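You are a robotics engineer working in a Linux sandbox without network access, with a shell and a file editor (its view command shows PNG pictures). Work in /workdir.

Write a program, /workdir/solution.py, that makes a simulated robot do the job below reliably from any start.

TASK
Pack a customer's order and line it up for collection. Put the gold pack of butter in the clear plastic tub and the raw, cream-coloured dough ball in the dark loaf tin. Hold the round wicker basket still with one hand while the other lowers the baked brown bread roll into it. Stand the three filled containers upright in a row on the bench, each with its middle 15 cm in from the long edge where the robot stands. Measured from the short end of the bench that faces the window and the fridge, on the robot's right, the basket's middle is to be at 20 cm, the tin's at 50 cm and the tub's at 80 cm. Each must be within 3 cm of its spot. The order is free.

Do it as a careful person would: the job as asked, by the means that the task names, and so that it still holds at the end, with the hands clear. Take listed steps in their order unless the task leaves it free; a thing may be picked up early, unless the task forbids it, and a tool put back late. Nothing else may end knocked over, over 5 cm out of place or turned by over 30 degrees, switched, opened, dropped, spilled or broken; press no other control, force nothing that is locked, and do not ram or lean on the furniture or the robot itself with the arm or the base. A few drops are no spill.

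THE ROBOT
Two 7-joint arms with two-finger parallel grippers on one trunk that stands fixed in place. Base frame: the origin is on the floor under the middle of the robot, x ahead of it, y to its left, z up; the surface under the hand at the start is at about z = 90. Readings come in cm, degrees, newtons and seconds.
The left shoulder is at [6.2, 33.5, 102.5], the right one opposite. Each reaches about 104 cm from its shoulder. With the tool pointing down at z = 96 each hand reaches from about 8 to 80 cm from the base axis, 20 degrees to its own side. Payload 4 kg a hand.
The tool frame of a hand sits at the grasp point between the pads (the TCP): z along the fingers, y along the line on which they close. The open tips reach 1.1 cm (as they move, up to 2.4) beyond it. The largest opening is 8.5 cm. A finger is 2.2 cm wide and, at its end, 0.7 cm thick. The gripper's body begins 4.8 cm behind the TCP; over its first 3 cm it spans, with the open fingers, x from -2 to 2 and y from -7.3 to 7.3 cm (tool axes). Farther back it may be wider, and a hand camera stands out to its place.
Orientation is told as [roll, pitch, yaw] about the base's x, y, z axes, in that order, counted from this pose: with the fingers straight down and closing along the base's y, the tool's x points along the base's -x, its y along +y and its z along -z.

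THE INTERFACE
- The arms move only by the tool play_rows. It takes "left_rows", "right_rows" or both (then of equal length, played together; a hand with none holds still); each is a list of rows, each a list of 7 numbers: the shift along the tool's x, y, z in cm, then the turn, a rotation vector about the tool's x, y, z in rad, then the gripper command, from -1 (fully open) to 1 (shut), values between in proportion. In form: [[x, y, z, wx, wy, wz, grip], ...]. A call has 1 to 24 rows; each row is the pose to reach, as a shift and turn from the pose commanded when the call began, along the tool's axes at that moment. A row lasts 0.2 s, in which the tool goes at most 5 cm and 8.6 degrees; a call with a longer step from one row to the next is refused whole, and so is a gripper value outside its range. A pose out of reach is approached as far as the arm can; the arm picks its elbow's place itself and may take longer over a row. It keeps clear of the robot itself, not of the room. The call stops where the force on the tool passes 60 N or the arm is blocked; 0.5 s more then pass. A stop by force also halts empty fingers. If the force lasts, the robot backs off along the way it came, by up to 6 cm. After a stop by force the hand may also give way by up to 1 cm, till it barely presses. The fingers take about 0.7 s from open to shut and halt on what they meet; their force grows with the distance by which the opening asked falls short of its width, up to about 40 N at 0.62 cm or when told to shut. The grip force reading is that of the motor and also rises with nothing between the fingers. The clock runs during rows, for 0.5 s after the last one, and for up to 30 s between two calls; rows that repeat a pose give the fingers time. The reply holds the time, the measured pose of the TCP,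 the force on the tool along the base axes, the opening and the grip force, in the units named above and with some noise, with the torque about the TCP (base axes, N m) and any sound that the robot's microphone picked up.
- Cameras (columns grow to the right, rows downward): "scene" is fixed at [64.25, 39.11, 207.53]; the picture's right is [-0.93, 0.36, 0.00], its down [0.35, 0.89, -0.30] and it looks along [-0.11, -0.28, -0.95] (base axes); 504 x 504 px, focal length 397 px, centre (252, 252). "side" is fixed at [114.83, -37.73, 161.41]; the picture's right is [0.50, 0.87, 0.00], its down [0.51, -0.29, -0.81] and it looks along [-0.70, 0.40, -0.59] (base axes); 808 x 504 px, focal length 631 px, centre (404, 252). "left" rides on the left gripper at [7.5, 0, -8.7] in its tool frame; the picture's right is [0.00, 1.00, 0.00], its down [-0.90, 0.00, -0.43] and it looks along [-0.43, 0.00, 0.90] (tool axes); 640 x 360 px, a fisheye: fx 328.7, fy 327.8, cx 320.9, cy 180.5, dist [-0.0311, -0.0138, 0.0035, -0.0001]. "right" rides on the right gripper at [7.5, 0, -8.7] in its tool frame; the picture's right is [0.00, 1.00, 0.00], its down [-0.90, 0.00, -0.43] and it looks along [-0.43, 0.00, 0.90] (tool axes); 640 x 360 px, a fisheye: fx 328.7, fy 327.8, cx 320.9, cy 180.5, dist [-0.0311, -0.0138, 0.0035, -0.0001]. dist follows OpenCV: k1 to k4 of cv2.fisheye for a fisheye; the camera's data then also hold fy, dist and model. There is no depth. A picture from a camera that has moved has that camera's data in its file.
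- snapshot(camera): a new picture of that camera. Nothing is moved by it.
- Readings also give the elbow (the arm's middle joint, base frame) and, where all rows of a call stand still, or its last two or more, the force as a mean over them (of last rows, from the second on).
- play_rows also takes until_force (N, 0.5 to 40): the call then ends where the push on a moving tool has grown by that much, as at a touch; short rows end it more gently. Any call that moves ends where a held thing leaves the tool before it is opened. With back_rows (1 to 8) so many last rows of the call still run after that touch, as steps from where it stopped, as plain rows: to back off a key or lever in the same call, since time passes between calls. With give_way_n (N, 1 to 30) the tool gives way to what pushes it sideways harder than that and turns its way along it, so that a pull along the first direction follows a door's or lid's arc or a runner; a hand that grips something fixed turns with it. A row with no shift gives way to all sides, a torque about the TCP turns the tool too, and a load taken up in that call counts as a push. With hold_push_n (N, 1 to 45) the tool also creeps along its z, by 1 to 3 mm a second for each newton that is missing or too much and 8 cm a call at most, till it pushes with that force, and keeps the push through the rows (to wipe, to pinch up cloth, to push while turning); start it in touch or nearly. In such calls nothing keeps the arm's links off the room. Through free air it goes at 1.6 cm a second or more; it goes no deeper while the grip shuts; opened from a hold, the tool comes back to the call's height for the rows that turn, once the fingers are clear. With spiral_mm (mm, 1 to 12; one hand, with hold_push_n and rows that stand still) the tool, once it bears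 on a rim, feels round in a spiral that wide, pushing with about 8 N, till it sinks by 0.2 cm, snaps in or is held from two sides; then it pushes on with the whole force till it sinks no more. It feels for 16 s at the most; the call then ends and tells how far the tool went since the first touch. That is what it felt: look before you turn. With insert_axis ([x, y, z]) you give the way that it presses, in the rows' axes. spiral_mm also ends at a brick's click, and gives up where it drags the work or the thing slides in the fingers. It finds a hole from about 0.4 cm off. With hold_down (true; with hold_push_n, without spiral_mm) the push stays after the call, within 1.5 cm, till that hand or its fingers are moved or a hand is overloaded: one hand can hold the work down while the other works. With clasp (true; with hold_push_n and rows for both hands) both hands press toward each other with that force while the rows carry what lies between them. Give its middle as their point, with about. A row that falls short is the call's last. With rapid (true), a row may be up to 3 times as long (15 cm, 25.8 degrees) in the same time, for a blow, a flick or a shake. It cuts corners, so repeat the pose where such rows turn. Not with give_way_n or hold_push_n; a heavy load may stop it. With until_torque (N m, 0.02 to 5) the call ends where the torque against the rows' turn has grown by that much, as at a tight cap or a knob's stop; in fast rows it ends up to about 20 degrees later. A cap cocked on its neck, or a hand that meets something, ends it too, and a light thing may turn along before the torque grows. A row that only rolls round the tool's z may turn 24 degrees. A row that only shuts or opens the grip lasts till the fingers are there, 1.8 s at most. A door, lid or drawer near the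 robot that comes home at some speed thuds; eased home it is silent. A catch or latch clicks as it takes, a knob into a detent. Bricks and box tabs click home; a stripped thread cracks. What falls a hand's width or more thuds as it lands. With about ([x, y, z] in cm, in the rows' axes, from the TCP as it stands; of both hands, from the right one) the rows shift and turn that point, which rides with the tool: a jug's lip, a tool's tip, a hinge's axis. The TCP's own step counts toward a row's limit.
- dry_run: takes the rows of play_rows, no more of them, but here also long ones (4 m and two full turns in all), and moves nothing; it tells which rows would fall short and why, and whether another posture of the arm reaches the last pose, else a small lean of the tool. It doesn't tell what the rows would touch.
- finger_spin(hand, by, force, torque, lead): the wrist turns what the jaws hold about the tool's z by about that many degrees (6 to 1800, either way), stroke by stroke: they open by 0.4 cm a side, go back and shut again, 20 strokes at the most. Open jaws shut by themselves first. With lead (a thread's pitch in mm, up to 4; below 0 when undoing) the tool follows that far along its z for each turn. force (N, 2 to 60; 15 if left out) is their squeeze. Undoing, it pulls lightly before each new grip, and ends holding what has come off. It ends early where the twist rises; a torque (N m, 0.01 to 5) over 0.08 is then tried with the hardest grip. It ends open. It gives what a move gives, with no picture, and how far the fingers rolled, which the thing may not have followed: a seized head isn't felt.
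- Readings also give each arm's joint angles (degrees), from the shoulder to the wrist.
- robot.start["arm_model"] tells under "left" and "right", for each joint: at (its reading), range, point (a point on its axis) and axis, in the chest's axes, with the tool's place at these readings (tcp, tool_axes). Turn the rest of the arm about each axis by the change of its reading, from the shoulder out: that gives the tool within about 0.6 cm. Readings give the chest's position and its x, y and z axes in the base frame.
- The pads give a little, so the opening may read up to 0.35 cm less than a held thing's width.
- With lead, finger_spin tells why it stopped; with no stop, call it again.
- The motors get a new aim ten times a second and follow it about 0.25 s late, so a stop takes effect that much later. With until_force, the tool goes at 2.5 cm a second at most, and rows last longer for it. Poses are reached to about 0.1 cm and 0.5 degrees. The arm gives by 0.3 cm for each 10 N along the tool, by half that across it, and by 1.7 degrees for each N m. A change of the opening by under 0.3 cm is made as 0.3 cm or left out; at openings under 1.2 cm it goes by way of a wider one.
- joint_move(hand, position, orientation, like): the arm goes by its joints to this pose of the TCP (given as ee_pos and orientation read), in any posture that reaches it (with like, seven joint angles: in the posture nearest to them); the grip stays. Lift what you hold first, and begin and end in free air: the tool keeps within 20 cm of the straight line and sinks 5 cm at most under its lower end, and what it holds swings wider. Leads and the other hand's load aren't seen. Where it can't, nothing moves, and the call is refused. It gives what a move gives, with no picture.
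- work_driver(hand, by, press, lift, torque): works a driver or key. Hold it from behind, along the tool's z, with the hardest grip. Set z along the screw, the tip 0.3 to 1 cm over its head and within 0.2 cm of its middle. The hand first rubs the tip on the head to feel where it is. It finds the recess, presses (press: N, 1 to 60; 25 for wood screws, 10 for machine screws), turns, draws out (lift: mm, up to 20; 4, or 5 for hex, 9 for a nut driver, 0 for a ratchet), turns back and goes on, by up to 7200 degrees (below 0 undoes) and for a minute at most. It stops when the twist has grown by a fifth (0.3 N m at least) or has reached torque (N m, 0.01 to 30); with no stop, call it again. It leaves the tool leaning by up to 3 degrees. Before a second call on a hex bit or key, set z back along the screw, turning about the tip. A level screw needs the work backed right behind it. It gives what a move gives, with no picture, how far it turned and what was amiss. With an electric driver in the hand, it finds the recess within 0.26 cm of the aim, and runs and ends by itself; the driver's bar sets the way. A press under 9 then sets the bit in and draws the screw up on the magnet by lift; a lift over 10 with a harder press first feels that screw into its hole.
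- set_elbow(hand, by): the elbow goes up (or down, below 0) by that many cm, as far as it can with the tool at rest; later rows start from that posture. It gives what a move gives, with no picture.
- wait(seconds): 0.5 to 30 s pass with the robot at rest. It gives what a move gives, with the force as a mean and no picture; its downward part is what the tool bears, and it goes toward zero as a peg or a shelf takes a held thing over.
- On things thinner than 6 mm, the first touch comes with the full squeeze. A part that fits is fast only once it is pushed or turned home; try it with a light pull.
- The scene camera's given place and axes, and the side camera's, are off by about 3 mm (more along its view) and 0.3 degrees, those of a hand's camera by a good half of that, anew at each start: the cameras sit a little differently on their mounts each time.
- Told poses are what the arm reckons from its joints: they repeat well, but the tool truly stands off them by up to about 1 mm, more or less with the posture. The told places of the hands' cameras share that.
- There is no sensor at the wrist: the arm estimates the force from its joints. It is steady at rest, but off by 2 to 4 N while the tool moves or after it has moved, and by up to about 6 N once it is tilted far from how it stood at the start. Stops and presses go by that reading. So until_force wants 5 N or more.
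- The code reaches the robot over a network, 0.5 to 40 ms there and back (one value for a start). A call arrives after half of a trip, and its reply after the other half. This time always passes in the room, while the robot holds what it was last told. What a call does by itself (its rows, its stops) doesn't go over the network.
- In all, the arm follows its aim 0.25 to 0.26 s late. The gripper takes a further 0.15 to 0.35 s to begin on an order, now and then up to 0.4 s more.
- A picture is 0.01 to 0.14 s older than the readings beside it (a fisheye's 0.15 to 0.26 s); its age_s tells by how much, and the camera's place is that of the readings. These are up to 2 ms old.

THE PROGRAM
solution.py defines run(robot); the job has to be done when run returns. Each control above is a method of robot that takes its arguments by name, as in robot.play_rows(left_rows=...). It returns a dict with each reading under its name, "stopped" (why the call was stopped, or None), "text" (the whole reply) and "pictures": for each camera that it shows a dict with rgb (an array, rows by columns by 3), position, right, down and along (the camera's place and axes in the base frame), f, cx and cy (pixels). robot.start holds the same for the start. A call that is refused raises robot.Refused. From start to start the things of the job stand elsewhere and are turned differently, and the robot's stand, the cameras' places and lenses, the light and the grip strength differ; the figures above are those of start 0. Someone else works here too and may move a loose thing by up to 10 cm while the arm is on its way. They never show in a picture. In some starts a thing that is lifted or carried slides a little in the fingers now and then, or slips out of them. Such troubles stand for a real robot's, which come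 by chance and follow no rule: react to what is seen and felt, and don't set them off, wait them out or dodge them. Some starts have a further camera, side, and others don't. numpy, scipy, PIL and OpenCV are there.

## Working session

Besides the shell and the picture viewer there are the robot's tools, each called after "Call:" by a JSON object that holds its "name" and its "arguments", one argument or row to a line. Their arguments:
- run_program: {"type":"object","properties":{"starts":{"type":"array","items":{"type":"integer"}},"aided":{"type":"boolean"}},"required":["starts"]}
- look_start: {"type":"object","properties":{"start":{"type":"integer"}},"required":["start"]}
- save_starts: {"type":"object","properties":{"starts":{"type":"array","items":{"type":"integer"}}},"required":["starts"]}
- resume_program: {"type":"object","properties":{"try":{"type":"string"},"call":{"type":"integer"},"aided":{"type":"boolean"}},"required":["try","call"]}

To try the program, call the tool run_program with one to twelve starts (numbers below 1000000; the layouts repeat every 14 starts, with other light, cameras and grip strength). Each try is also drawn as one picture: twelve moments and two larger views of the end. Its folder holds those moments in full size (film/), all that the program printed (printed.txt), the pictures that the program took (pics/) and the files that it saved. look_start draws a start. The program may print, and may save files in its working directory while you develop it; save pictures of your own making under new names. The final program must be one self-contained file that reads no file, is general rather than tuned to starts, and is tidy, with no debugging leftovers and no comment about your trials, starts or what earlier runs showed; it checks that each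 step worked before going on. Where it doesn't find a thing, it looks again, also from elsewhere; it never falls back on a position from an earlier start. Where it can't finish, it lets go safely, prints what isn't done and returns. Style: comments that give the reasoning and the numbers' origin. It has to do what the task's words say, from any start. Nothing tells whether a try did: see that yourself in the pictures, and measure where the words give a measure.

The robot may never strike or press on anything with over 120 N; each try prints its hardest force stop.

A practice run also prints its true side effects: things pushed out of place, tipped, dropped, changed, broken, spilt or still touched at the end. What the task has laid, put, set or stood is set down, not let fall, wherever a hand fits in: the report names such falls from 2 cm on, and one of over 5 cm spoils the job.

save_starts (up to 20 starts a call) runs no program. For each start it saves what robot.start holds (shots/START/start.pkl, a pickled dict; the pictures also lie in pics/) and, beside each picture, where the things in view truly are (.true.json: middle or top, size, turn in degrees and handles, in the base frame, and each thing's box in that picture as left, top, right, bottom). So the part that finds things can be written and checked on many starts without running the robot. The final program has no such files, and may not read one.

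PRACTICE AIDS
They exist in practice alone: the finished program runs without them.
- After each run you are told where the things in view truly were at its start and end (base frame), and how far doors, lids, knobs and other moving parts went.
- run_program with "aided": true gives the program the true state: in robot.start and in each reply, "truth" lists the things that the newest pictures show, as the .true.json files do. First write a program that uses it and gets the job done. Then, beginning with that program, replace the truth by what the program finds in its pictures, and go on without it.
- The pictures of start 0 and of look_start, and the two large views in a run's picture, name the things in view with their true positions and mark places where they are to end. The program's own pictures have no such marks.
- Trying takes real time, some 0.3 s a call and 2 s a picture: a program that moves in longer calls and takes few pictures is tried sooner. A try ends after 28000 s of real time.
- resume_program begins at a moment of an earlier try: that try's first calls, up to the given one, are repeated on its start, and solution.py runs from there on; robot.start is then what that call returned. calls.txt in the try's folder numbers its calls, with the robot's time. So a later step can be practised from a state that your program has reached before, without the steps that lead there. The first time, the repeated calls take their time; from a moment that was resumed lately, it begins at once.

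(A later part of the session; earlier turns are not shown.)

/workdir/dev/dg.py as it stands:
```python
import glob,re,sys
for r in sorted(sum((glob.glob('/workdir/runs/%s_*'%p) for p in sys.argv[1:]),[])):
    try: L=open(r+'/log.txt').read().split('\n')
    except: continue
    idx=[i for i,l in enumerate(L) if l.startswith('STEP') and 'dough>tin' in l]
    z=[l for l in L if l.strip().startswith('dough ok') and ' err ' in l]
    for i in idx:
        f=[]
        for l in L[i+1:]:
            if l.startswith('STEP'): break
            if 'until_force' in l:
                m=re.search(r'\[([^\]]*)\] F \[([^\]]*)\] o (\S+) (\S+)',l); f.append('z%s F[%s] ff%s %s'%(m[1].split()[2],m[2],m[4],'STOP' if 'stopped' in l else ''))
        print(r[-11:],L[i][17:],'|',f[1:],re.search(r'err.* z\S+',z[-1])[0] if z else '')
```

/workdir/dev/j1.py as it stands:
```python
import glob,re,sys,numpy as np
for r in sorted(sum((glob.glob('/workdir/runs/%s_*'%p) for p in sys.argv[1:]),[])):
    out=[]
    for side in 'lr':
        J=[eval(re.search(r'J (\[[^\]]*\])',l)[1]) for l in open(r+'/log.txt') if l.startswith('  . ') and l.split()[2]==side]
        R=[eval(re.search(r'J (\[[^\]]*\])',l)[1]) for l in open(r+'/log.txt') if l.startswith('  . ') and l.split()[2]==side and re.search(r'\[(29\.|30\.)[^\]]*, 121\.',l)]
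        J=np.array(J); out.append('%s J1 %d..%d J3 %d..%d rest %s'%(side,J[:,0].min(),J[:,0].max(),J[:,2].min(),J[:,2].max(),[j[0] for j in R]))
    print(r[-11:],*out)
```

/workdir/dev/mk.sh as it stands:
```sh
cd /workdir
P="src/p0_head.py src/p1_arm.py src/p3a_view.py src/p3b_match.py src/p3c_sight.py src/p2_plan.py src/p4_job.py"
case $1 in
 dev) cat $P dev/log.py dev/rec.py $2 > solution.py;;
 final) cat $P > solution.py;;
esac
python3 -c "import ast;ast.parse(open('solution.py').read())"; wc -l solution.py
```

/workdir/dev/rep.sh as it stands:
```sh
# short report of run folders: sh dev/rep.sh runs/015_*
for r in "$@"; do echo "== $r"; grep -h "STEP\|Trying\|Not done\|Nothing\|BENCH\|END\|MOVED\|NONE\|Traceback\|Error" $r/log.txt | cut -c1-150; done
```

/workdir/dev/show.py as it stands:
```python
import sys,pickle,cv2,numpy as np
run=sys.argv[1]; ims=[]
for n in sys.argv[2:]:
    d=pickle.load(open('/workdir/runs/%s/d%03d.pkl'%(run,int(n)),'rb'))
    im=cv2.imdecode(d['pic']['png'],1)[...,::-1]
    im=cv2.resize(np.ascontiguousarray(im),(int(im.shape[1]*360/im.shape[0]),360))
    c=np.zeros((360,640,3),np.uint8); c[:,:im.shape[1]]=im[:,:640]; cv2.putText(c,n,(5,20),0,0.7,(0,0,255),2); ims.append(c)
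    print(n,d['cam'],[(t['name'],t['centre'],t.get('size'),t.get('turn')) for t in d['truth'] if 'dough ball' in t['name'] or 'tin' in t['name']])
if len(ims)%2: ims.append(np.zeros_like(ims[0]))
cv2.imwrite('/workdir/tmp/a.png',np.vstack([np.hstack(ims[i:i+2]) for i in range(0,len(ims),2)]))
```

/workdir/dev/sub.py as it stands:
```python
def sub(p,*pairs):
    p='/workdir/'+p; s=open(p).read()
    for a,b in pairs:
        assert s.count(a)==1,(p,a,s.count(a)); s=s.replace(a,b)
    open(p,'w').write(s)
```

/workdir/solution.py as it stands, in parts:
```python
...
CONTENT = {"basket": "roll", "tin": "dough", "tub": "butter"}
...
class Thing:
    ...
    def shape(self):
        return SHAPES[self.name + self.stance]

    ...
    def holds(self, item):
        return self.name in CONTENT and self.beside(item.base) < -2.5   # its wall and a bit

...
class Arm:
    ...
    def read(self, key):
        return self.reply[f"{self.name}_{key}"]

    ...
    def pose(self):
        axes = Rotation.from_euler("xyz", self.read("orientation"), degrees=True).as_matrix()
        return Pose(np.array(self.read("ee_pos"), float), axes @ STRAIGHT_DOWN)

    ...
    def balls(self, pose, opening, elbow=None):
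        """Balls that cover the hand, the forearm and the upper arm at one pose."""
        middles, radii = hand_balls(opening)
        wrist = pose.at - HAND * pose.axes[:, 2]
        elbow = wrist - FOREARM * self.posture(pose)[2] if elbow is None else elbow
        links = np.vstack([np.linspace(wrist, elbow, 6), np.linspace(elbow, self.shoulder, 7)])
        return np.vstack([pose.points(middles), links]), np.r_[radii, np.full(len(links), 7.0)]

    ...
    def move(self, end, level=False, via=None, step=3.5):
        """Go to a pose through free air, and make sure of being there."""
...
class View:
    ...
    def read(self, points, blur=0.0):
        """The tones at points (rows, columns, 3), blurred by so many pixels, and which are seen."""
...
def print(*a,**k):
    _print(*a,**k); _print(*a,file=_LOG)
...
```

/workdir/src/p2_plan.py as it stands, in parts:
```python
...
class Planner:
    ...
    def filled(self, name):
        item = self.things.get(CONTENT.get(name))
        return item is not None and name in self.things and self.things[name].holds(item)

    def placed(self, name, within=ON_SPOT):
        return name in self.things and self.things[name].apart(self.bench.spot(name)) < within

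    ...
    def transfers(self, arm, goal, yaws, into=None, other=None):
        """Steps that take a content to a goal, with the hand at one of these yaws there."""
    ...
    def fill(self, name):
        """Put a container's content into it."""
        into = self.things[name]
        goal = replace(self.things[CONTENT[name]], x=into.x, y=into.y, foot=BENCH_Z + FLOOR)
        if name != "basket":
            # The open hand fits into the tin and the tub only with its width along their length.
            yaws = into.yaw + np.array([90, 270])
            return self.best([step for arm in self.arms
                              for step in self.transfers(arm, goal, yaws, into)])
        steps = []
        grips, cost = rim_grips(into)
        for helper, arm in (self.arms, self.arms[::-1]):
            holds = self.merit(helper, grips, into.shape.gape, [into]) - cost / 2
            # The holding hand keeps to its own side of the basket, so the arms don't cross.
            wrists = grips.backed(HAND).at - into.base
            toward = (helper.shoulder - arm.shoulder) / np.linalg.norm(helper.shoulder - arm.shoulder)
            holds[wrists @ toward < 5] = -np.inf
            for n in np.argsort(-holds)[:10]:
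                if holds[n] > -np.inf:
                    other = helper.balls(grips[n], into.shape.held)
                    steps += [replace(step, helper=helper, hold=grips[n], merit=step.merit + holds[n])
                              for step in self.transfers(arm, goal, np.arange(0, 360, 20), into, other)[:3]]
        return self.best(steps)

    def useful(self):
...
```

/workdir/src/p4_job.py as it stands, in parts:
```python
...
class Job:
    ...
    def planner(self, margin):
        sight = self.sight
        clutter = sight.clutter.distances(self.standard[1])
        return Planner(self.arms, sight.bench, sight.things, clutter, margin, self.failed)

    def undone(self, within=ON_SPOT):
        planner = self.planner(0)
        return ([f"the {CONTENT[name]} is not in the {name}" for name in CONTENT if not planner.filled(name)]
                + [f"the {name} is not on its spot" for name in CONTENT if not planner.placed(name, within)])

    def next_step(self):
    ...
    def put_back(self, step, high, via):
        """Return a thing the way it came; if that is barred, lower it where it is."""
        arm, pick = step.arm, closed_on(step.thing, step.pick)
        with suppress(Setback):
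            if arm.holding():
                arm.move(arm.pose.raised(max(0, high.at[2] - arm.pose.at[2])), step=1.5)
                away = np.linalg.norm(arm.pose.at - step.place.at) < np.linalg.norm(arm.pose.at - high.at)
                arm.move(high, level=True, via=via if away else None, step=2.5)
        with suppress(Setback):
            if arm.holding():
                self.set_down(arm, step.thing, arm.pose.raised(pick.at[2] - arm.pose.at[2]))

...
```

View /workdir/runs/019_start63/film.png

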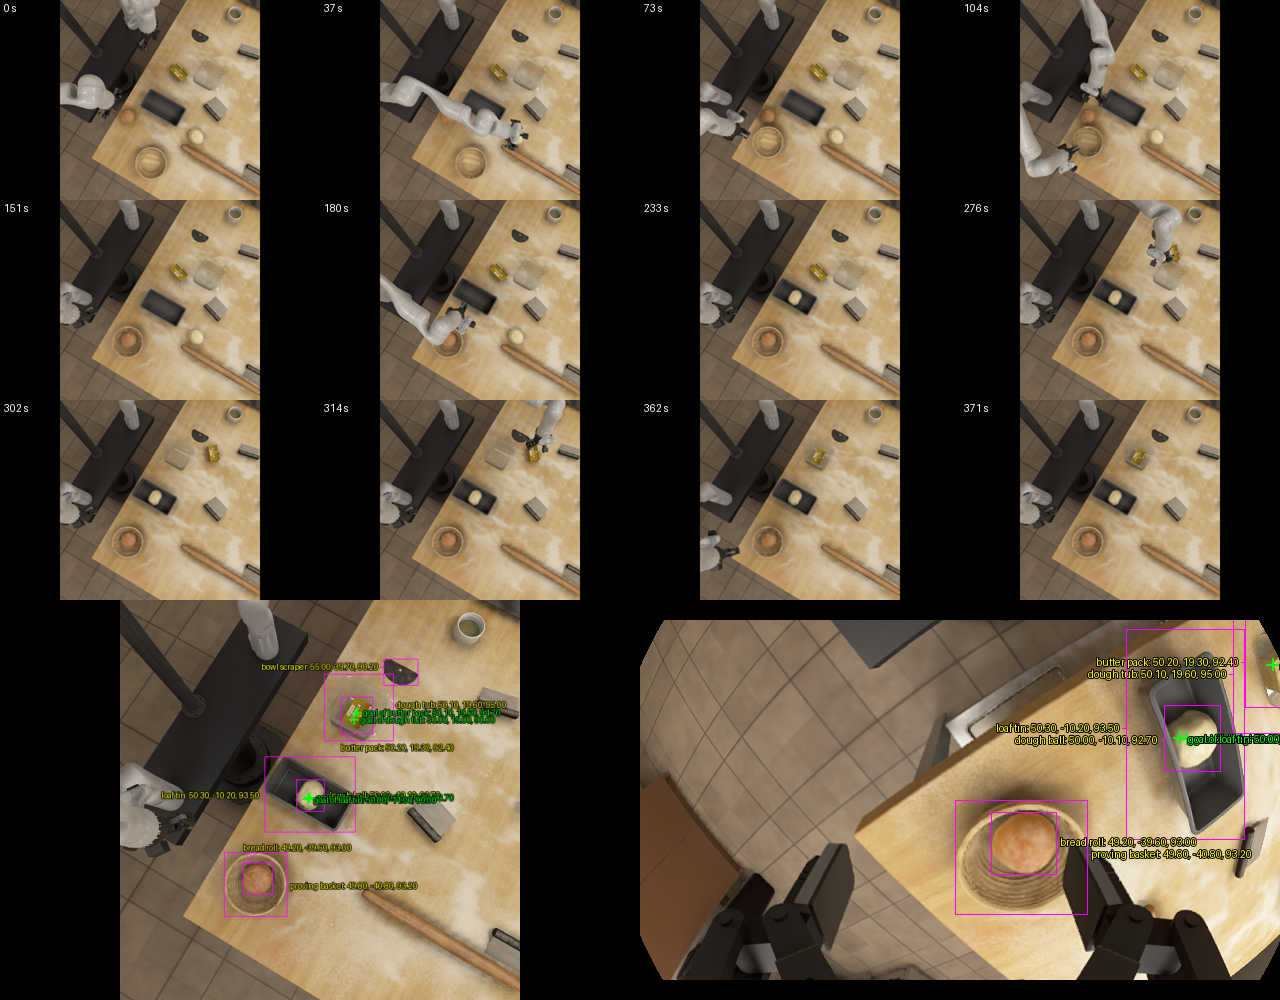

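```bash
cd /workdir; sh dev/rep.sh runs/019_*; python3 dev/dg.py 019; python3 dev/j1.py 019; grep -B16 "way for the dough" runs/019_start77/log.txt | cut -c1-170
```

```text
== runs/019_start63
STEP r basket (59 -44 y-90 l15)>(41 -40 y-90 l15) m8.4
STEP l roll>basket (41 -28 y90 l32)>(50 -40 y100 l40) m6.5 hold(46 -48 y-210 l15)
    roll ok 49.3 -39.2 y10 d1.5 sure 0.56 ['032le', '033sc'] MOVED err 0.1 0.3 z93.0 0.1s
STEP r tin (58 -20 y-180 l22)>(50 -16 y-180 l22) m8.4
STEP r dough>tin (83 -18 y-198 l32)>(50 -10 y-91 l32) m3.2
STEP l butter (55 11 y160 l8)>(68 33 y129 l8) m7.8
STEP l tub (64 17 y89 l8)>(42 20 y90 l8) m8.4
    butter on its end ok 70.4 28.1 y483 d5.5 sure 0.14 ['074le', '075sc'] MOVED err 2.1 -5.1 z92.0 0.8s
    butter ok 67.9 32.7 y490 d5.2 sure 0.61 ['078sc'] MOVED err -0.4 -0.5 z92.0 0.3s
STEP l butter>tub (68 33 y130 l8)>(50 19 y90 l8) m6.8
BENCH [ 34.73677744 -60.40214229  90.        ] -0.25 {'scene': array([-0.255, -0.06 ,  0.   ]), 'side': array([0.   , 0.015, 0.   ])}
END {'tin': (np.float64(50.1), np.float64(-10.0)), 'basket': (np.float64(49.7), np.float64(-40.7)), 'tub': (np.float64(50.0), np.float64(19.4)), 'butt
== runs/019_start69
STEP l roll>basket (38 -37 y105 l32)>(60 -37 y120 l40) m5.9 hold(56 -45 y-210 l15)
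STEP r basket (56 -45 y-210 l15)>(41 -43 y-210 l15) m6.7
STEP r tin (57 -24 y-180 l22)>(45 -12 y-180 l22) m8.4
STEP r dough>tin (78 -13 y-215 l24)>(45 -6 y-90 l24) m4.0
STEP l butter>tub (52 28 y113 l16)>(67 22 y89 l16) m4.7
STEP l tub (59 22 y270 l8)>(37 24 y270 l8) m8.4
BENCH [ 30.   -55.75  90.  ] 0.0 {'scene': array([-0.54, -0.2 ,  0.  ]), 'side': array([ 0.36, -0.34,  0.  ])}
END {'tin': (np.float64(44.8), np.float64(-5.9)), 'basket': (np.float64(44.7), np.float64(-35.6)), 'tub': (np.float64(44.6), np.float64(23.5)), 'butte
== runs/019_start73
STEP r roll>basket (38 -34 y-300 l24)>(61 -21 y-260 l24) m9.0 hold(53 -18 y68 l21)
STEP r basket (53 -18 y-290 l15)>(37 -33 y-290 l15) m6.8
STEP l tin (52 3 y180 l22)>(45 0 y180 l22) m8.4
STEP r dough>tin (78 -13 y-203 l24)>(45 -6 y-90 l24) m4.7
STEP l butter>tub (42 19 y109 l0)>(65 31 y178 l0) m6.7
STEP l tub (57 32 y87 l8)>(38 24 y90 l8) m8.3
BENCH [ 29.75 -56.    90.  ] 0.0 {'scene': array([0.66, 0.76, 0.  ]), 'side': array([-0.04, -0.1 ,  0.  ])}
END {'tin': (np.float64(44.7), np.float64(-5.9)), 'basket': (np.float64(44.5), np.float64(-36.4)), 'tub': (np.float64(44.7), np.float64(23.7)), 'butte
== runs/019_start77
STEP r basket (59 -44 y-90 l15)>(42 -40 y-90 l15) m8.4
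STEP l roll>basket (41 -28 y90 l32)>(50 -40 y100 l40) m6.5 hold(46 -48 y-210 l15)
STEP r tin (58 -19 y-180 l22)>(50 -16 y-180 l22) m8.4
STEP r dough>tin (84 -18 y-217 l32)>(50 -10 y-270 l24) m2.6
Trying anew: the way for the dough has changed.
STEP r dough>tin (84 -18 y-205 l32)>(50 -11 y-90 l32) m3.1
STEP l butter (56 11 y161 l8)>(56 4 y131 l8) m8.1
STEP l tub (64 17 y89 l8)>(42 20 y90 l8) m8.4
STEP l butter>tub (56 4 y131 l0)>(51 19 y89 l0) m6.0
    dough ok 51.0 -10.2 y325 d1.9 sure 0.54 ['066ri', '108ri', '096le', '106le', '113ri'] MOVED err 1.1 0.5 z92.7 0.3s
BENCH [ 34.98677506 -60.40323312  90.        ] -0.25 {'scene': array([ 0.04, -0.04,  0.  ]), 'side': array([0.5  , 0.125, 0.   ])}
END {'tin': (np.float64(50.2), np.float64(-10.6)), 'basket': (np.float64(49.8), np.float64(-40.6)), 'tub': (np.float64(50.7), np.float64(19.1)), 'butt
019_start63 (83 -18 y-198 l32)>(50 -10 y-91 l32) m3.2 | ['z93.87 F[0.7, -0.4, -2.5] ff2.5 '] err 0.3 0.5 z92.7
019_start69 (78 -13 y-215 l24)>(45 -6 y-90 l24) m4.0 | ['z93.88 F[-0.9, 0.1, 1.7] ff2.6 '] err 0.6 0.4 z92.7
019_start73 (78 -13 y-203 l24)>(45 -6 y-90 l24) m4.7 | ['z93.93 F[0.8, -0.2, 1.3] ff2.4 '] err 0.4 0.5 z92.7
019_start77 (84 -18 y-217 l32)>(50 -10 y-270 l24) m2.6 | [] err 1.1 0.5 z92.7
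019_start77 (84 -18 y-205 l32)>(50 -11 y-90 l32) m3.1 | ['z93.8 F[0.4, 3.0, 0.9] ff1.3 '] err 1.1 0.5 z92.7
019_start63 l J1 -33..49 J3 -28..18 rest [-2, -4, -33, -15, -18, -22] r J1 -21..159 J3 -17..143 rest [110, -5, 2, 0, 6, -6, -12]
019_start69 l J1 -8..60 J3 -14..60 rest [10, -5, -8, 58, 39, 38] r J1 -13..67 J3 4..63 rest [38, 39, -4, 8, 26, 19, 14]
019_start73 l J1 -10..40 J3 -11..40 rest [2, 3, 2, 8, 7, 25, 19] r J1 -39..41 J3 -54..47 rest [5, 5, -39, 21, 13, 8, 10]
019_start77 l J1 -14..50 J3 -15..24 rest [3, 1, -10, 3, -1, -3] r J1 -62..45 J3 -57..37 rest [4, 4, 12, -11, -6, -22, -51, -62]
  . 186.2 r 24 [42.63, -16.57, 111.63] F [-2.8, 0.1, 1.3] o 8.51 0.1 J [24, 18, -15, 74, 16, 98, -41]   
  . 189.5 r 14 [50.05, -4.73, 105.92] F [-1.8, -0.1, 0.9] o 8.51 0.0 J [45, 43, 6, 45, 14, 107, -127]   
  look ['048ri', '049sc']
    tin ok 50.0 -10.7 y-0 d0.1 sure 0.58 ['048ri', '047ri', '042ri', '044sc', '045si'] err 0.1 -0.1 z93.5 0.4s
  . 193.8 r 12 [76.62, -13.02, 106.0] F [-2.6, -0.1, 1.7] o 8.51 0.0 J [27, 54, 0, 27, 28, 85, -63]   
  look ['050ri', '051sc']
    dough ok 83.6 -18.3 y158 d0.0 sure 0.71 ['009ri', '050ri', '003ri', '044sc', '004ri'] err 0.4 -0.4 z92.1 0.2s
  . 196.8 r 6 [81.06, -16.38, 97.22] F [-3.5, -0.6, 1.0] o 8.51 0.0 J [23, 59, 1, 33, 28, 73, -65]   
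  look ['052ri', '053sc']
    tin UNSEEN 50.0 -10.7 y-0 d0.0 sure 0.00 ['048ri', '047ri', '042ri', '044sc', '045si'] err 0.1 -0.1 z93.5 0.0s
    basket ok 49.9 -40.6 y0 d0.0 sure 0.63 ['032le', '037ri', '045si', '044sc'] err 0.3 0.1 z93.2 0.1s
    tub ok 72.3 16.8 y-1 d0.0 sure 0.49 ['001le', '053sc', '002le', '040ri', '045si'] err 0.3 -0.2 z95.0 0.5s
    butter ok 55.7 10.9 y161 d0.0 sure 0.57 ['001le', '022le', '040ri', '003ri', '053sc'] err 0.3 -0.2 z92.0 0.3s
    roll ok 49.7 -39.8 y10 d0.0 sure 0.59 ['032le', '037ri', '045si', '053sc'] err 0.2 0.6 z92.9 0.1s
    dough ok 83.5 -18.3 y155 d0.1 sure 0.67 ['052ri', '009ri', '050ri', '003ri', '044sc'] err 0.3 -0.4 z92.1 0.1s
  . 199.6 r 1 [81.1, -16.22, 97.16] F [-2.5, 0.0, 0.8] o 8.51 0.1 J [24, 60, 2, 29, 28, 76, -66]   
Trying anew: the way for the dough has changed.
```

```bash
cd /workdir; sed -n '/^STEP l butter (55/,/^STEP l butter>tub/p' runs/019_start63/log.txt | grep "look\|butter\|STEP\|  \. " | cut -c1-150; python3 dev/show.py 019_start63 72 73 74 75 >/dev/null
```

```text
STEP l butter (55 11 y160 l8)>(68 33 y129 l8) m7.8
  . 240.6 l 19 [53.6, 11.38, 106.82] F [-1.2, -0.8, -1.2] o 8.04 0.2 J [22, 24, -5, 73, 3, 75, -6]   
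  look ['062le', '063sc']
    butter ok 55.3 10.7 y160 d0.0 sure 0.46 ['062le', '001le', '060le', '040ri', '003ri'] err -0.1 -0.4 z92.0 0.3s
  . 243.5 l 4 [54.52, 10.97, 99.83] F [-3.0, -0.6, -2.0] o 8.04 0.2 J [22, 27, -5, 81, 3, 64, -6]   
  look ['064le', '065sc']
    butter ok 55.4 11.0 y164 d0.3 sure 0.56 ['064le', '062le', '001le', '060le', '040ri'] err 0.0 -0.1 z92.0 0.3s
  . 247.2 l 1 [54.62, 11.22, 99.76] F [-0.3, -1.2, -1.2] o 8.04 0.0 J [22, 27, -4, 81, 3, 64, -10]   
  . 250.1 l 7 [55.45, 10.96, 93.96] F [-2.1, -2.6, -0.1] o 8.04 0.0 J [22, 31, -4, 85, 4, 56, -11] {'until_force': 8.0}  
  . 252.4 l 6 [55.46, 10.98, 93.97] F [-1.9, -2.5, -0.4] o 6.28 18.1 J [22, 31, -4, 85, 4, 56, -11]   
  . 253.3 l 1 [55.37, 10.98, 95.31] F [-0.1, -2.5, -3.6] o 6.28 17.9 J [22, 30, -4, 84, 4, 58, -11]   
  . 256.6 l 14 [68.48, 33.13, 95.54] F [-1.4, 0.5, -2.6] o 6.28 17.7 J [-8, 44, -12, 58, 2, 73, 50]   
  . 257.9 l 3 [68.32, 33.12, 93.96] F [-3.0, -0.8, 1.3] o 6.28 17.8 J [-9, 45, -12, 61, 2, 70, 51] {'until_force': 8.0}  
  . 260.4 l 6 [68.31, 33.12, 93.95] F [-1.9, -0.8, -1.6] o 6.84 0.1 J [-9, 45, -12, 61, 2, 70, 51]   
  . 262.4 l 7 [67.17, 34.46, 105.71] F [-1.3, -2.0, 0.2] o 6.84 0.0 J [-10, 41, -12, 47, 1, 88, 52]   
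  . 263.1 l 1 [67.09, 34.57, 106.76] F [-2.5, -0.1, -1.6] o 6.84 0.1 J [-9, 41, -12, 44, 2, 90, 51]   
  look ['066le', '067sc']
    butter ok 68.4 33.2 y486 d0.1 sure 0.47 ['066le', '067sc'] err 0.1 0.0 z92.0 0.3s
  . 268.0 l 15 [30.01, 37.04, 121.6] F [-1.2, -0.3, -1.2] o 8.52 0.1 J [-33, -8, -17, 82, -3, 106, 160]   
  look ['068sc', '069si', '070le', '071ri']
    butter ok 68.4 33.2 y486 d0.0 sure 0.43 ['066le', '068sc'] err 0.1 0.0 z92.0 0.3s
STEP l tub (64 17 y89 l8)>(42 20 y90 l8) m8.4
  . 275.0 l 12 [62.36, 17.19, 112.3] F [-3.4, -0.9, 1.0] o 4.04 0.0 J [8, 36, -24, 45, 17, 94, 67]   
  look ['072le', '073sc']
  . 278.8 l 4 [63.31, 16.88, 105.38] F [-1.1, 0.7, -1.0] o 4.04 0.0 J [5, 37, -26, 57, 18, 82, 65]   
  look ['074le', '075sc']
    butter on its end ok 70.4 28.1 y483 d5.5 sure 0.14 ['074le', '075sc'] MOVED err 2.1 -5.1 z92.0 0.8s
  . 282.3 l 1 [63.3, 17.01, 105.38] F [-1.0, 0.3, -2.1] o 4.04 0.0 J [5, 37, -25, 56, 18, 82, 64]   
  . 285.2 l 7 [64.08, 16.94, 99.5] F [-1.4, -1.2, -0.3] o 4.04 0.1 J [4, 39, -25, 63, 19, 73, 63] {'until_force': 8.0}  
  . 287.6 l 6 [64.09, 16.91, 99.56] F [-0.8, -1.4, -0.4] o 1.68 37.4 J [4, 39, -25, 63, 19, 74, 63]   
  . 288.5 l 1 [64.09, 16.94, 100.96] F [-0.9, -0.8, -6.7] o 1.68 36.8 J [5, 39, -25, 61, 19, 76, 64]   
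  . 291.0 l 10 [42.09, 19.56, 100.92] F [-3.3, -0.1, -3.6] o 1.68 36.4 J [-2, 9, -28, 105, 10, 59, 60]   
  . 292.2 l 2 [42.22, 19.52, 99.52] F [-3.7, -3.3, 3.0] o 1.68 36.5 J [-2, 10, -28, 107, 10, 56, 59] {'until_force': 8.0}  
  . 294.8 l 6 [42.18, 19.54, 99.53] F [-3.7, -3.0, 0.2] o 4.0 0.1 J [-2, 10, -28, 107, 10, 56, 59]   
  . 296.3 l 4 [41.28, 19.58, 105.75] F [-1.8, -1.2, -1.0] o 4.0 0.0 J [-3, 6, -28, 100, 7, 68, 62]   
  . 297.2 l 2 [40.4, 19.59, 112.3] F [0.8, -1.9, -0.3] o 4.0 0.0 J [-3, 3, -28, 90, 5, 80, 64]   
  look ['076le', '077sc']
  . 301.0 l 9 [29.98, 37.01, 121.59] F [-0.1, -1.4, -0.3] o 8.52 0.0 J [-15, -8, -4, 82, -1, 106, 156]   
  look ['078sc', '079si', '080le', '081ri']
    butter ok 67.9 32.7 y490 d5.2 sure 0.61 ['078sc'] MOVED err -0.4 -0.5 z92.0 0.3s
STEP l butter>tub (68 33 y130 l8)>(50 19 y90 l8) m6.8
```

View /workdir/tmp/a.png

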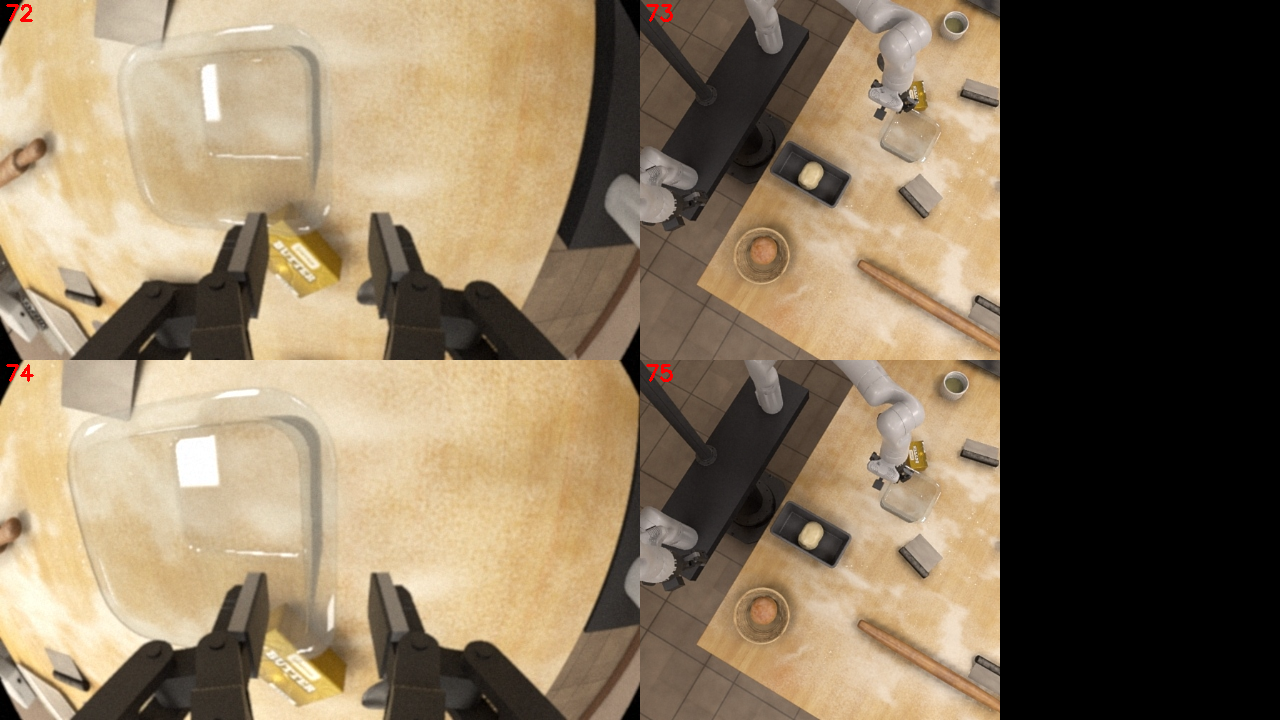

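```bash
cd /workdir; python3 - <<'E'
exec(open('dev/sub.py').read())
bar='# '+'-'*96+'\n'
for f,t in (('src/p3b_match.py','Finding things, the bench and clutter in pictures'),('src/p3c_sight.py','Looking')):
    s=open(f).read().lstrip('\n')
    if not s.startswith('# ---'): open(f,'w').write(bar+'# '+t+'\n'+bar+'\n'+s)
sub('src/p2_plan.py',('''                    other = helper.balls(grips[n], into.shape.held)
                    steps += [replace(step, helper=helper, hold=grips[n], merit=step.merit + holds[n])
                              for step in self.transfers(arm, goal, np.arange(0, 360, 20), into, other)[:3]]
''','''                    other = helper.balls(grips[n], into.shape.held)
                    best = self.transfers(arm, goal, np.arange(0, 360, 20), into, other)[:3]
                    steps += [replace(step, helper=helper, hold=grips[n], merit=step.merit + holds[n])
                              for step in best]
'''))
sub('src/p4_job.py',('''        return ([f"the {CONTENT[name]} is not in the {name}" for name in CONTENT if not planner.filled(name)]
                + [f"the {name} is not on its spot" for name in CONTENT if not planner.placed(name, within)])
''','''        empty = [name for name in CONTENT if not planner.filled(name)]
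        astray = [name for name in CONTENT if not planner.placed(name, within)]
        return ([f"the {CONTENT[name]} is not in the {name}" for name in empty]
                + [f"the {name} is not on its spot" for name in astray])
'''),('''                away = np.linalg.norm(arm.pose.at - step.place.at) < np.linalg.norm(arm.pose.at - high.at)
                arm.move(high, level=True, via=via if away else None, step=2.5)
''','''                ahead, back = (np.linalg.norm(arm.pose.at - end.at) for end in (step.place, high))
                arm.move(high, level=True, via=via if ahead < back else None, step=2.5)
'''))
import glob
for f in glob.glob('src/p*.py'):
    s=open(f).read().strip('\n')+'\n'
    open(f,'w').write(s+('' if 'p4' in f else '\n\n'))
E
sh dev/mk.sh final; awk 'length>104 {print FILENAME":"FNR": "length}' solution.py; python3 -m pyflakes solution.py 2>&1 | head; python3 -m pycodestyle --max-line-length=106 solution.py 2>&1 | head; grep -n -i "start\b\|trial\|try\b\|tries\|earlier\|debug\|print(\|open(" solution.py | cut -c1-140
python3 - <<'E'
import ast,re
s=open('/workdir/solution.py').read(); t=ast.parse(s)
names=[n.name for n in ast.walk(t) if isinstance(n,(ast.FunctionDef,ast.ClassDef))]+[x.id for n in t.body if isinstance(n,ast.Assign) for g in n.targets for x in ast.walk(g) if isinstance(x,ast.Name)]+[a.asname or a.name for n in t.body if isinstance(n,(ast.Import,ast.ImportFrom)) for a in n.names]
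print([n for n in names if len(re.findall(r'\b'+n+r'\b',s))<2])
E
```

```text
1506 solution.py
solution.py:632: 105
solution.py:1040: 105
python3.13: No module named pyflakes
python3.13: No module named pycodestyle
5:earlier one having worked, so a thing that was moved or has slipped is simply dealt with anew.
242:    def carried(self, start, end):
243:        """The pose that keeps its hold on a thing which goes from start to end."""
244:        spin = end.axes @ start.axes.T
245:        return Pose(end.base + (self.at - start.base) @ spin.T, spin @ self.axes)
293:        joints = robot.start["arm_model"][name]["point"]
294:        self.shoulder = np.array([*joints[0][:2], joints[1][2]]) + robot.start["chest position"]
295:        self.reply = robot.start
350:    def between(self, start, end, level=False, via=None, step=3.5):
351:        """Poses from start to end in steps that a row may take. With level, the lean turns along
353:        (yaw0, lean0), (yaw1, lean1) = self.yaw_and_lean(start), self.yaw_and_lean(end)
356:        corners = np.array([start.at, (start.at + end.at) / 2 if via is None else via, end.at])
370:        try:
667:        trials = scale * np.stack(np.meshgrid(shifts, shifts, turns), -1).reshape(-1, 3)
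668:        sums = np.zeros(len(trials))
672:            at = np.clip((trials @ moves.T - ACROSS[0]) / SPACING, 0, len(ACROSS) - 1.001)
678:        dx, dy, dyaw = trials[np.argmax(sums - 0.015 * np.hypot(trials[:, 0], trials[:, 1]))]
840:        self.fixed = {camera: 0.0 for camera in ("scene", "side") if camera in robot.start["pictures"]}
1148:        start = closed_on(thing, step.pick)
1149:        hull, skip = start.local(thing.hull()), self.load(thing.name)
1156:        chord = step.place.at - start.at
1160:            high = start.raised(lift - (thing.foot - BENCH_Z))
1460:        try:
1471:        try:
1475:            print(f"Trying anew: {reason}.")
1486:            print("Nothing is done: the bench's edges are not to be seen.")
1502:            print(f"Not done: {what}.")
['__getitem__', '__len__']
```

```bash
cd /workdir; sed -i 's/\btrials\b/nudges/g' src/p3b_match.py; sh dev/mk.sh final; cp solution.py tmp/final_a.py; sed -n '632p;1040p' solution.py; md5sum solution.py
```

```text
1506 solution.py
    for value, view in sorted(((worth(view, thing), view) for view in views), key=lambda each: -each[0]):
    return Pose(at, np.stack([np.cross(across, fingers), across, fingers], -1)), cost + (swing / 35) ** 2
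5555fa3257a38346363f6d6834be14e1  solution.py
```

Call:
{"name": "run_program", "arguments": {
  "starts": [81,82,83,84,85,86,87,88,89,90,91,92]
}}

```text
start 81: the program ran to its end; ended at 363 s after 268 calls; force stops 0; side effects: none; picture: runs/020_start81/film.png
truly, at the start (base frame, cm): butter pack middle [30.8, 17.4, 92.0], turned 68.0 degrees; dough tub middle [66.3, 30.5, 95.0], turned 130.0 degrees; bench top top [91.0, 48.0, 90.0], turned 180.0 degrees; dough ball middle [73.2, -12.9, 92.1]; loaf tin middle [51.0, -6.4, 93.5], turned 180.0 degrees; proving basket middle [54.9, -27.9, 93.2], turned 107.0 degrees; bread roll middle [32.2, -26.2, 92.3]
truly, at the end (base frame, cm): butter pack middle [39.9, 24.3, 92.4], turned -5.0 degrees; dough tub middle [39.7, 24.3, 95.0], turned 90.0 degrees; bench top top [91.0, 48.0, 90.0], turned 180.0 degrees; dough ball middle [40.0, -5.8, 92.7]; loaf tin middle [39.9, -5.9, 93.5], turned -179.0 degrees; proving basket middle [39.6, -35.5, 93.2], turned 105.0 degrees; bread roll middle [40.0, -35.5, 92.9]; bowl scraper middle [45.0, 44.7, 90.2], turned 180.0 degrees
Trying anew: there is no room to take the dough as planned.

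start 82: the program ran to its end; ended at 357 s after 252 calls; force stops 0; side effects: none; picture: runs/020_start82/film.png
truly, at the start (base frame, cm): butter pack middle [33.4, 25.2, 92.0], turned -99.0 degrees; dough tub middle [62.0, 27.0, 95.0], turned 180.0 degrees; dough ball middle [73.2, -7.9, 92.1]; loaf tin middle [46.2, 4.3, 93.5], turned 180.0 degrees; proving basket middle [55.2, -28.8, 93.2], turned 86.0 degrees; bread roll middle [49.5, -8.8, 92.3]
truly, at the end (base frame, cm): butter pack middle [40.1, 29.6, 92.4], turned -93.0 degrees; dough tub middle [40.0, 29.4, 95.0], turned 180.0 degrees; bench top top [91.0, 53.0, 90.0], turned 180.0 degrees; dough ball middle [40.4, -0.3, 92.7]; loaf tin middle [40.0, -0.4, 93.5], turned 180.0 degrees; proving basket middle [40.3, -30.4, 93.2], turned 87.0 degrees; bread roll middle [40.3, -30.5, 92.9]; bowl scraper middle [45.0, 49.7, 90.2], turned 180.0 degrees

start 83: the program ran to its end; ended at 351 s after 248 calls; force stops 0; side effects: none; picture: runs/020_start83/film.png
truly, at the start (base frame, cm): butter pack middle [51.9, 28.0, 92.0], turned 113.0 degrees; dough tub middle [67.0, 22.0, 95.0], turned 180.0 degrees; dough ball middle [78.2, -12.9, 92.1]; loaf tin middle [57.1, -17.8, 93.5], turned 180.0 degrees; proving basket middle [60.0, -37.7, 93.2], turned 88.0 degrees; bread roll middle [38.4, -37.3, 92.3]
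truly, at the end (base frame, cm): butter pack middle [44.8, 23.4, 92.4], turned 90.0 degrees; dough tub middle [44.9, 23.5, 95.0], turned -180.0 degrees; dough ball middle [45.2, -6.5, 92.8]; loaf tin middle [45.1, -6.7, 93.5], turned 180.0 degrees; proving basket middle [44.4, -36.7, 93.2], turned 92.0 degrees; bread roll middle [44.5, -36.6, 92.9]; bowl scraper middle [50.0, 44.7, 90.2], turned 180.0 degrees

start 84: the program ran to its end; ended at 341 s after 251 calls; force stops 0; side effects: none; picture: runs/020_start84/film.png
truly, at the start (base frame, cm): butter pack middle [47.1, 59.6, 92.0], turned 167.0 degrees; dough tub middle [63.3, 31.8, 95.0], turned -91.0 degrees; bench top top [91.0, 53.0, 90.0], turned 180.0 degrees; dough ball middle [73.2, -7.9, 92.1]; loaf tin middle [52.5, -2.7, 93.5], turned 180.0 degrees; proving basket middle [57.0, -23.0, 93.2], turned 180.0 degrees; bread roll middle [39.7, -31.1, 92.3]
truly, at the end (base frame, cm): butter pack middle [40.2, 29.2, 92.4], turned -180.0 degrees; dough tub middle [40.0, 29.4, 95.0], turned -90.0 degrees; bench top top [91.0, 53.0, 90.0], turned 180.0 degrees; dough ball middle [40.5, -0.6, 92.7]; loaf tin middle [40.2, -0.6, 93.5], turned -180.0 degrees; proving basket middle [39.6, -30.3, 93.2], turned -179.0 degrees; bread roll middle [39.9, -29.9, 92.9]; bowl scraper middle [45.0, 49.7, 90.2], turned 180.0 degrees
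truly, parts that move: kitchen scale tare button slides from 0 (shut) to 2 (open) mm: -0 at the start, -0 to -0 on the way, -0 at the end

start 85: the program ran to its end; ended at 369 s after 265 calls; force stops 0; side effects: none; picture: runs/020_start85/film.png
truly, at the start (base frame, cm): butter pack middle [42.6, 50.6, 92.0], turned 84.0 degrees; dough tub middle [62.5, 22.4, 95.0], turned 106.0 degrees; bench top top [91.0, 43.0, 90.0], turned -180.0 degrees; dough ball middle [73.2, -17.9, 92.1]; loaf tin middle [46.9, -9.8, 93.5], turned -180.0 degrees; proving basket middle [55.3, -33.4, 93.2], turned 91.0 degrees; bread roll middle [36.6, -34.2, 92.3]; bowl scraper middle [45.0, 39.7, 90.2], turned -180.0 degrees
truly, at the end (base frame, cm): butter pack middle [39.4, 19.2, 92.4], turned -2.0 degrees; dough tub middle [39.5, 19.4, 95.0], turned 89.0 degrees; bench top top [91.0, 43.0, 90.0], turned -180.0 degrees; dough ball middle [39.1, -10.4, 92.7]; loaf tin middle [39.6, -10.6, 93.5], turned 180.0 degrees; proving basket middle [39.7, -40.6, 93.2], turned 93.0 degrees; bread roll middle [39.5, -40.6, 92.9]; bowl scraper middle [45.0, 39.7, 90.2], turned -180.0 degrees
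Trying anew: the tin stands otherwise than was planned for.

start 86: the program ran to its end; ended at 797 s after 571 calls; force stops 0; side effects: none; picture: runs/020_start86/film.png
truly, at the start (base frame, cm): butter pack middle [53.2, 34.6, 92.0], turned -170.0 degrees; dough tub middle [65.3, 16.6, 95.0], turned 78.0 degrees; bench top top [101.0, 48.0, 90.0], turned 180.0 degrees; dough ball middle [83.2, -12.9, 92.1]; loaf tin middle [57.0, -2.0, 93.5], turned 180.0 degrees; proving basket middle [60.9, -30.7, 93.2], turned -166.0 degrees; bread roll middle [42.1, -31.1, 92.3]
truly, at the end (base frame, cm): butter pack middle [50.2, 24.0, 92.4], turned -179.0 degrees; dough tub middle [50.3, 23.9, 95.0], turned 90.0 degrees; bench top top [101.0, 48.0, 90.0], turned 180.0 degrees; dough ball middle [50.4, -5.9, 93.0]; loaf tin middle [50.4, -6.2, 93.5], turned 180.0 degrees; proving basket middle [50.2, -36.1, 93.2], turned -164.0 degrees; bread roll middle [50.3, -36.4, 92.9]; bowl scraper middle [55.0, 44.7, 90.2], turned 180.0 degrees
Trying anew: the right hand doesn't get to its pose.
Trying anew: there is no room to take the dough as planned.
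Trying anew: there is no room to take the dough as planned.
Trying anew: stopped in row 3 (left hand): the held thing left the tool; the commanded pose is now the measured one.
Trying anew: there is no room to take the dough as planned.
Trying anew: the dough is not to be seen where it was.
Trying anew: there is no room to take the dough as planned.

start 87: the program ran to its end; ended at 329 s after 241 calls; force stops 0; side effects: none; picture: runs/020_start87/film.png
truly, at the start (base frame, cm): butter pack middle [42.2, 19.0, 92.0], turned 111.0 degrees; dough tub middle [64.5, 31.5, 95.0], turned -92.0 degrees; bench top top [96.0, 48.0, 90.0], turned 180.0 degrees; dough ball middle [78.2, -12.9, 92.1]; loaf tin middle [52.0, -2.9, 93.5], turned 180.0 degrees; proving basket middle [61.0, -20.4, 93.2], turned -4.0 degrees; bread roll middle [37.7, -34.2, 92.3]
truly, at the end (base frame, cm): butter pack middle [45.2, 24.4, 92.4], turned 180.0 degrees; dough tub middle [45.0, 24.4, 95.0], turned -90.0 degrees; bench top top [96.0, 48.0, 90.0], turned 180.0 degrees; dough ball middle [44.8, -5.6, 92.7]; loaf tin middle [44.9, -5.4, 93.5], turned -180.0 degrees; proving basket middle [45.1, -35.0, 93.2], turned -1.0 degrees; bread roll middle [45.4, -35.1, 92.9]; bowl scraper middle [50.0, 44.7, 90.2], turned 180.0 degrees

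start 88: the program ran to its end; ended at 357 s after 250 calls; force stops 0; side effects: none; picture: runs/020_start88/film.png
truly, at the start (base frame, cm): butter pack middle [45.4, 35.1, 92.0], turned 135.0 degrees; dough tub middle [66.2, 26.2, 95.0], turned -4.0 degrees; bench top top [96.0, 48.0, 90.0], turned -180.0 degrees; dough ball middle [78.2, -12.9, 92.1]; loaf tin middle [54.8, -1.1, 93.5], turned -180.0 degrees; proving basket middle [57.4, -25.2, 93.2], turned 167.0 degrees; bread roll middle [36.1, -39.9, 92.3]
truly, at the end (base frame, cm): butter pack middle [44.9, 24.7, 92.4], turned 90.0 degrees; dough tub middle [44.9, 24.7, 95.0], turned 0.0 degrees; bench top top [96.0, 48.0, 90.0], turned -180.0 degrees; dough ball middle [45.0, -5.1, 92.7]; loaf tin middle [45.3, -5.1, 93.5], turned 180.0 degrees; proving basket middle [45.0, -35.4, 93.2], turned 162.0 degrees; bread roll middle [45.4, -35.4, 92.9]; bowl scraper middle [50.0, 44.7, 90.2], turned -180.0 degrees

start 89: the program ran to its end; ended at 352 s after 250 calls; force stops 0; side effects: none; picture: runs/020_start89/film.png
truly, at the start (base frame, cm): butter pack middle [46.0, 49.4, 92.0], turned -6.0 degrees; dough tub middle [70.4, 24.5, 95.0], turned 67.0 degrees; bench top top [101.0, 43.0, 90.0], turned 180.0 degrees; dough ball middle [83.2, -17.9, 92.1]; loaf tin middle [53.7, -0.3, 93.5], turned 180.0 degrees; proving basket middle [62.3, -31.4, 93.2], turned -164.0 degrees; bread roll middle [40.0, -46.6, 92.3]; bowl scraper middle [55.0, 39.7, 90.2], turned 180.0 degrees
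truly, at the end (base frame, cm): butter pack middle [50.1, 19.5, 92.4], turned 0.0 degrees; dough tub middle [50.1, 19.5, 95.0], turned 90.0 degrees; bench top top [101.0, 43.0, 90.0], turned 180.0 degrees; dough ball middle [49.9, -10.7, 92.7]; loaf tin middle [49.9, -10.6, 93.5], turned 180.0 degrees; proving basket middle [49.5, -40.6, 93.2], turned -161.0 degrees; bread roll middle [49.4, -40.9, 92.9]; bowl scraper middle [55.0, 39.7, 90.2], turned 180.0 degrees
truly, parts that move: kitchen scale tare button slides from 0 (shut) to 2 (open) mm: -0 at the start, -0 to -0 on the way, -0 at the end

start 90: the program ran to its end; ended at 352 s after 250 calls; force stops 0; side effects: none; picture: runs/020_start90/film.png
truly, at the start (base frame, cm): butter pack middle [43.1, 29.0, 92.0], turned 138.0 degrees; dough tub middle [67.0, 22.0, 95.0], turned 180.0 degrees; dough ball middle [78.2, -12.9, 92.1]; loaf tin middle [56.0, -7.5, 93.5], turned 180.0 degrees; proving basket middle [64.6, -39.0, 93.2], turned 74.0 degrees; bread roll middle [37.1, -41.1, 92.3]
truly, at the end (base frame, cm): butter pack middle [45.0, 24.2, 92.4], turned 91.0 degrees; dough tub middle [44.9, 24.2, 95.0], turned -180.0 degrees; dough ball middle [45.0, -6.2, 92.7]; loaf tin middle [45.1, -6.1, 93.5], turned -180.0 degrees; proving basket middle [45.4, -35.8, 93.2], turned 81.0 degrees; bread roll middle [45.0, -36.3, 92.9]; bowl scraper middle [50.0, 44.7, 90.2], turned 180.0 degrees

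start 91: the program ran to its end; ended at 1144 s after 836 calls; force stops 0; side effects: none; picture: runs/020_start91/film.png
truly, at the start (base frame, cm): butter pack middle [55.4, 11.1, 92.0], turned 161.0 degrees; dough tub middle [72.0, 17.0, 95.0], turned -180.0 degrees; bench top top [101.0, 43.0, 90.0], turned -180.0 degrees; dough ball middle [83.2, -17.9, 92.1]; loaf tin middle [57.9, -13.4, 93.5], turned -180.0 degrees; proving basket middle [67.4, -44.3, 93.2], turned 22.0 degrees; bread roll middle [41.3, -28.2, 92.3]
truly, at the end (base frame, cm): butter pack middle [60.9, 1.3, 92.0], turned 159.0 degrees; dough tub middle [49.6, 18.5, 95.0], turned -180.0 degrees; bench top top [101.0, 43.0, 90.0], turned -180.0 degrees; dough ball middle [49.9, -11.5, 92.7]; loaf tin middle [50.0, -11.6, 93.5], turned -180.0 degrees; proving basket middle [50.0, -42.1, 93.2], turned 19.0 degrees; bread roll middle [49.7, -41.8, 92.9]; bowl scraper middle [55.0, 39.7, 90.2], turned -180.0 degrees
Not done: the butter is not in the tub.

start 92: the program ran to its end; ended at 355 s after 250 calls; force stops 0; side effects: none; picture: runs/020_start92/film.png
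truly, at the start (base frame, cm): butter pack middle [64.1, 34.6, 92.0], turned 179.0 degrees; dough tub middle [62.0, 22.0, 95.0], turned 180.0 degrees; dough ball middle [73.2, -12.9, 92.1]; loaf tin middle [44.7, 0.8, 93.5], turned 180.0 degrees; proving basket middle [55.2, -18.0, 93.2], turned -165.0 degrees; bread roll middle [37.0, -24.6, 92.3]; bowl scraper middle [45.0, 44.7, 90.2], turned 180.0 degrees; ramekin middle [58.0, 69.0, 92.3], turned 180.0 degrees; kitchen scale tare button middle [53.9, 84.5, 91.9], slid to -0.0 (shut 0.0, open 0.2)
truly, at the end (base frame, cm): butter pack middle [39.8, 24.4, 92.4], turned 91.0 degrees; dough tub middle [39.8, 24.6, 95.0], turned -180.0 degrees; bench top top [91.0, 48.0, 90.0], turned 180.0 degrees; dough ball middle [40.1, -5.4, 92.7]; loaf tin middle [39.9, -5.4, 93.5], turned -180.0 degrees; proving basket middle [40.3, -35.0, 93.2], turned -155.0 degrees; bread roll middle [41.0, -35.7, 92.9]; bowl scraper middle [45.0, 44.7, 90.2], turned 180.0 degrees
truly, parts that move: kitchen scale tare button slides from 0 (shut) to 2 (open) mm: -0 at the start, -0 to -0 on the way, -0 at the end
```

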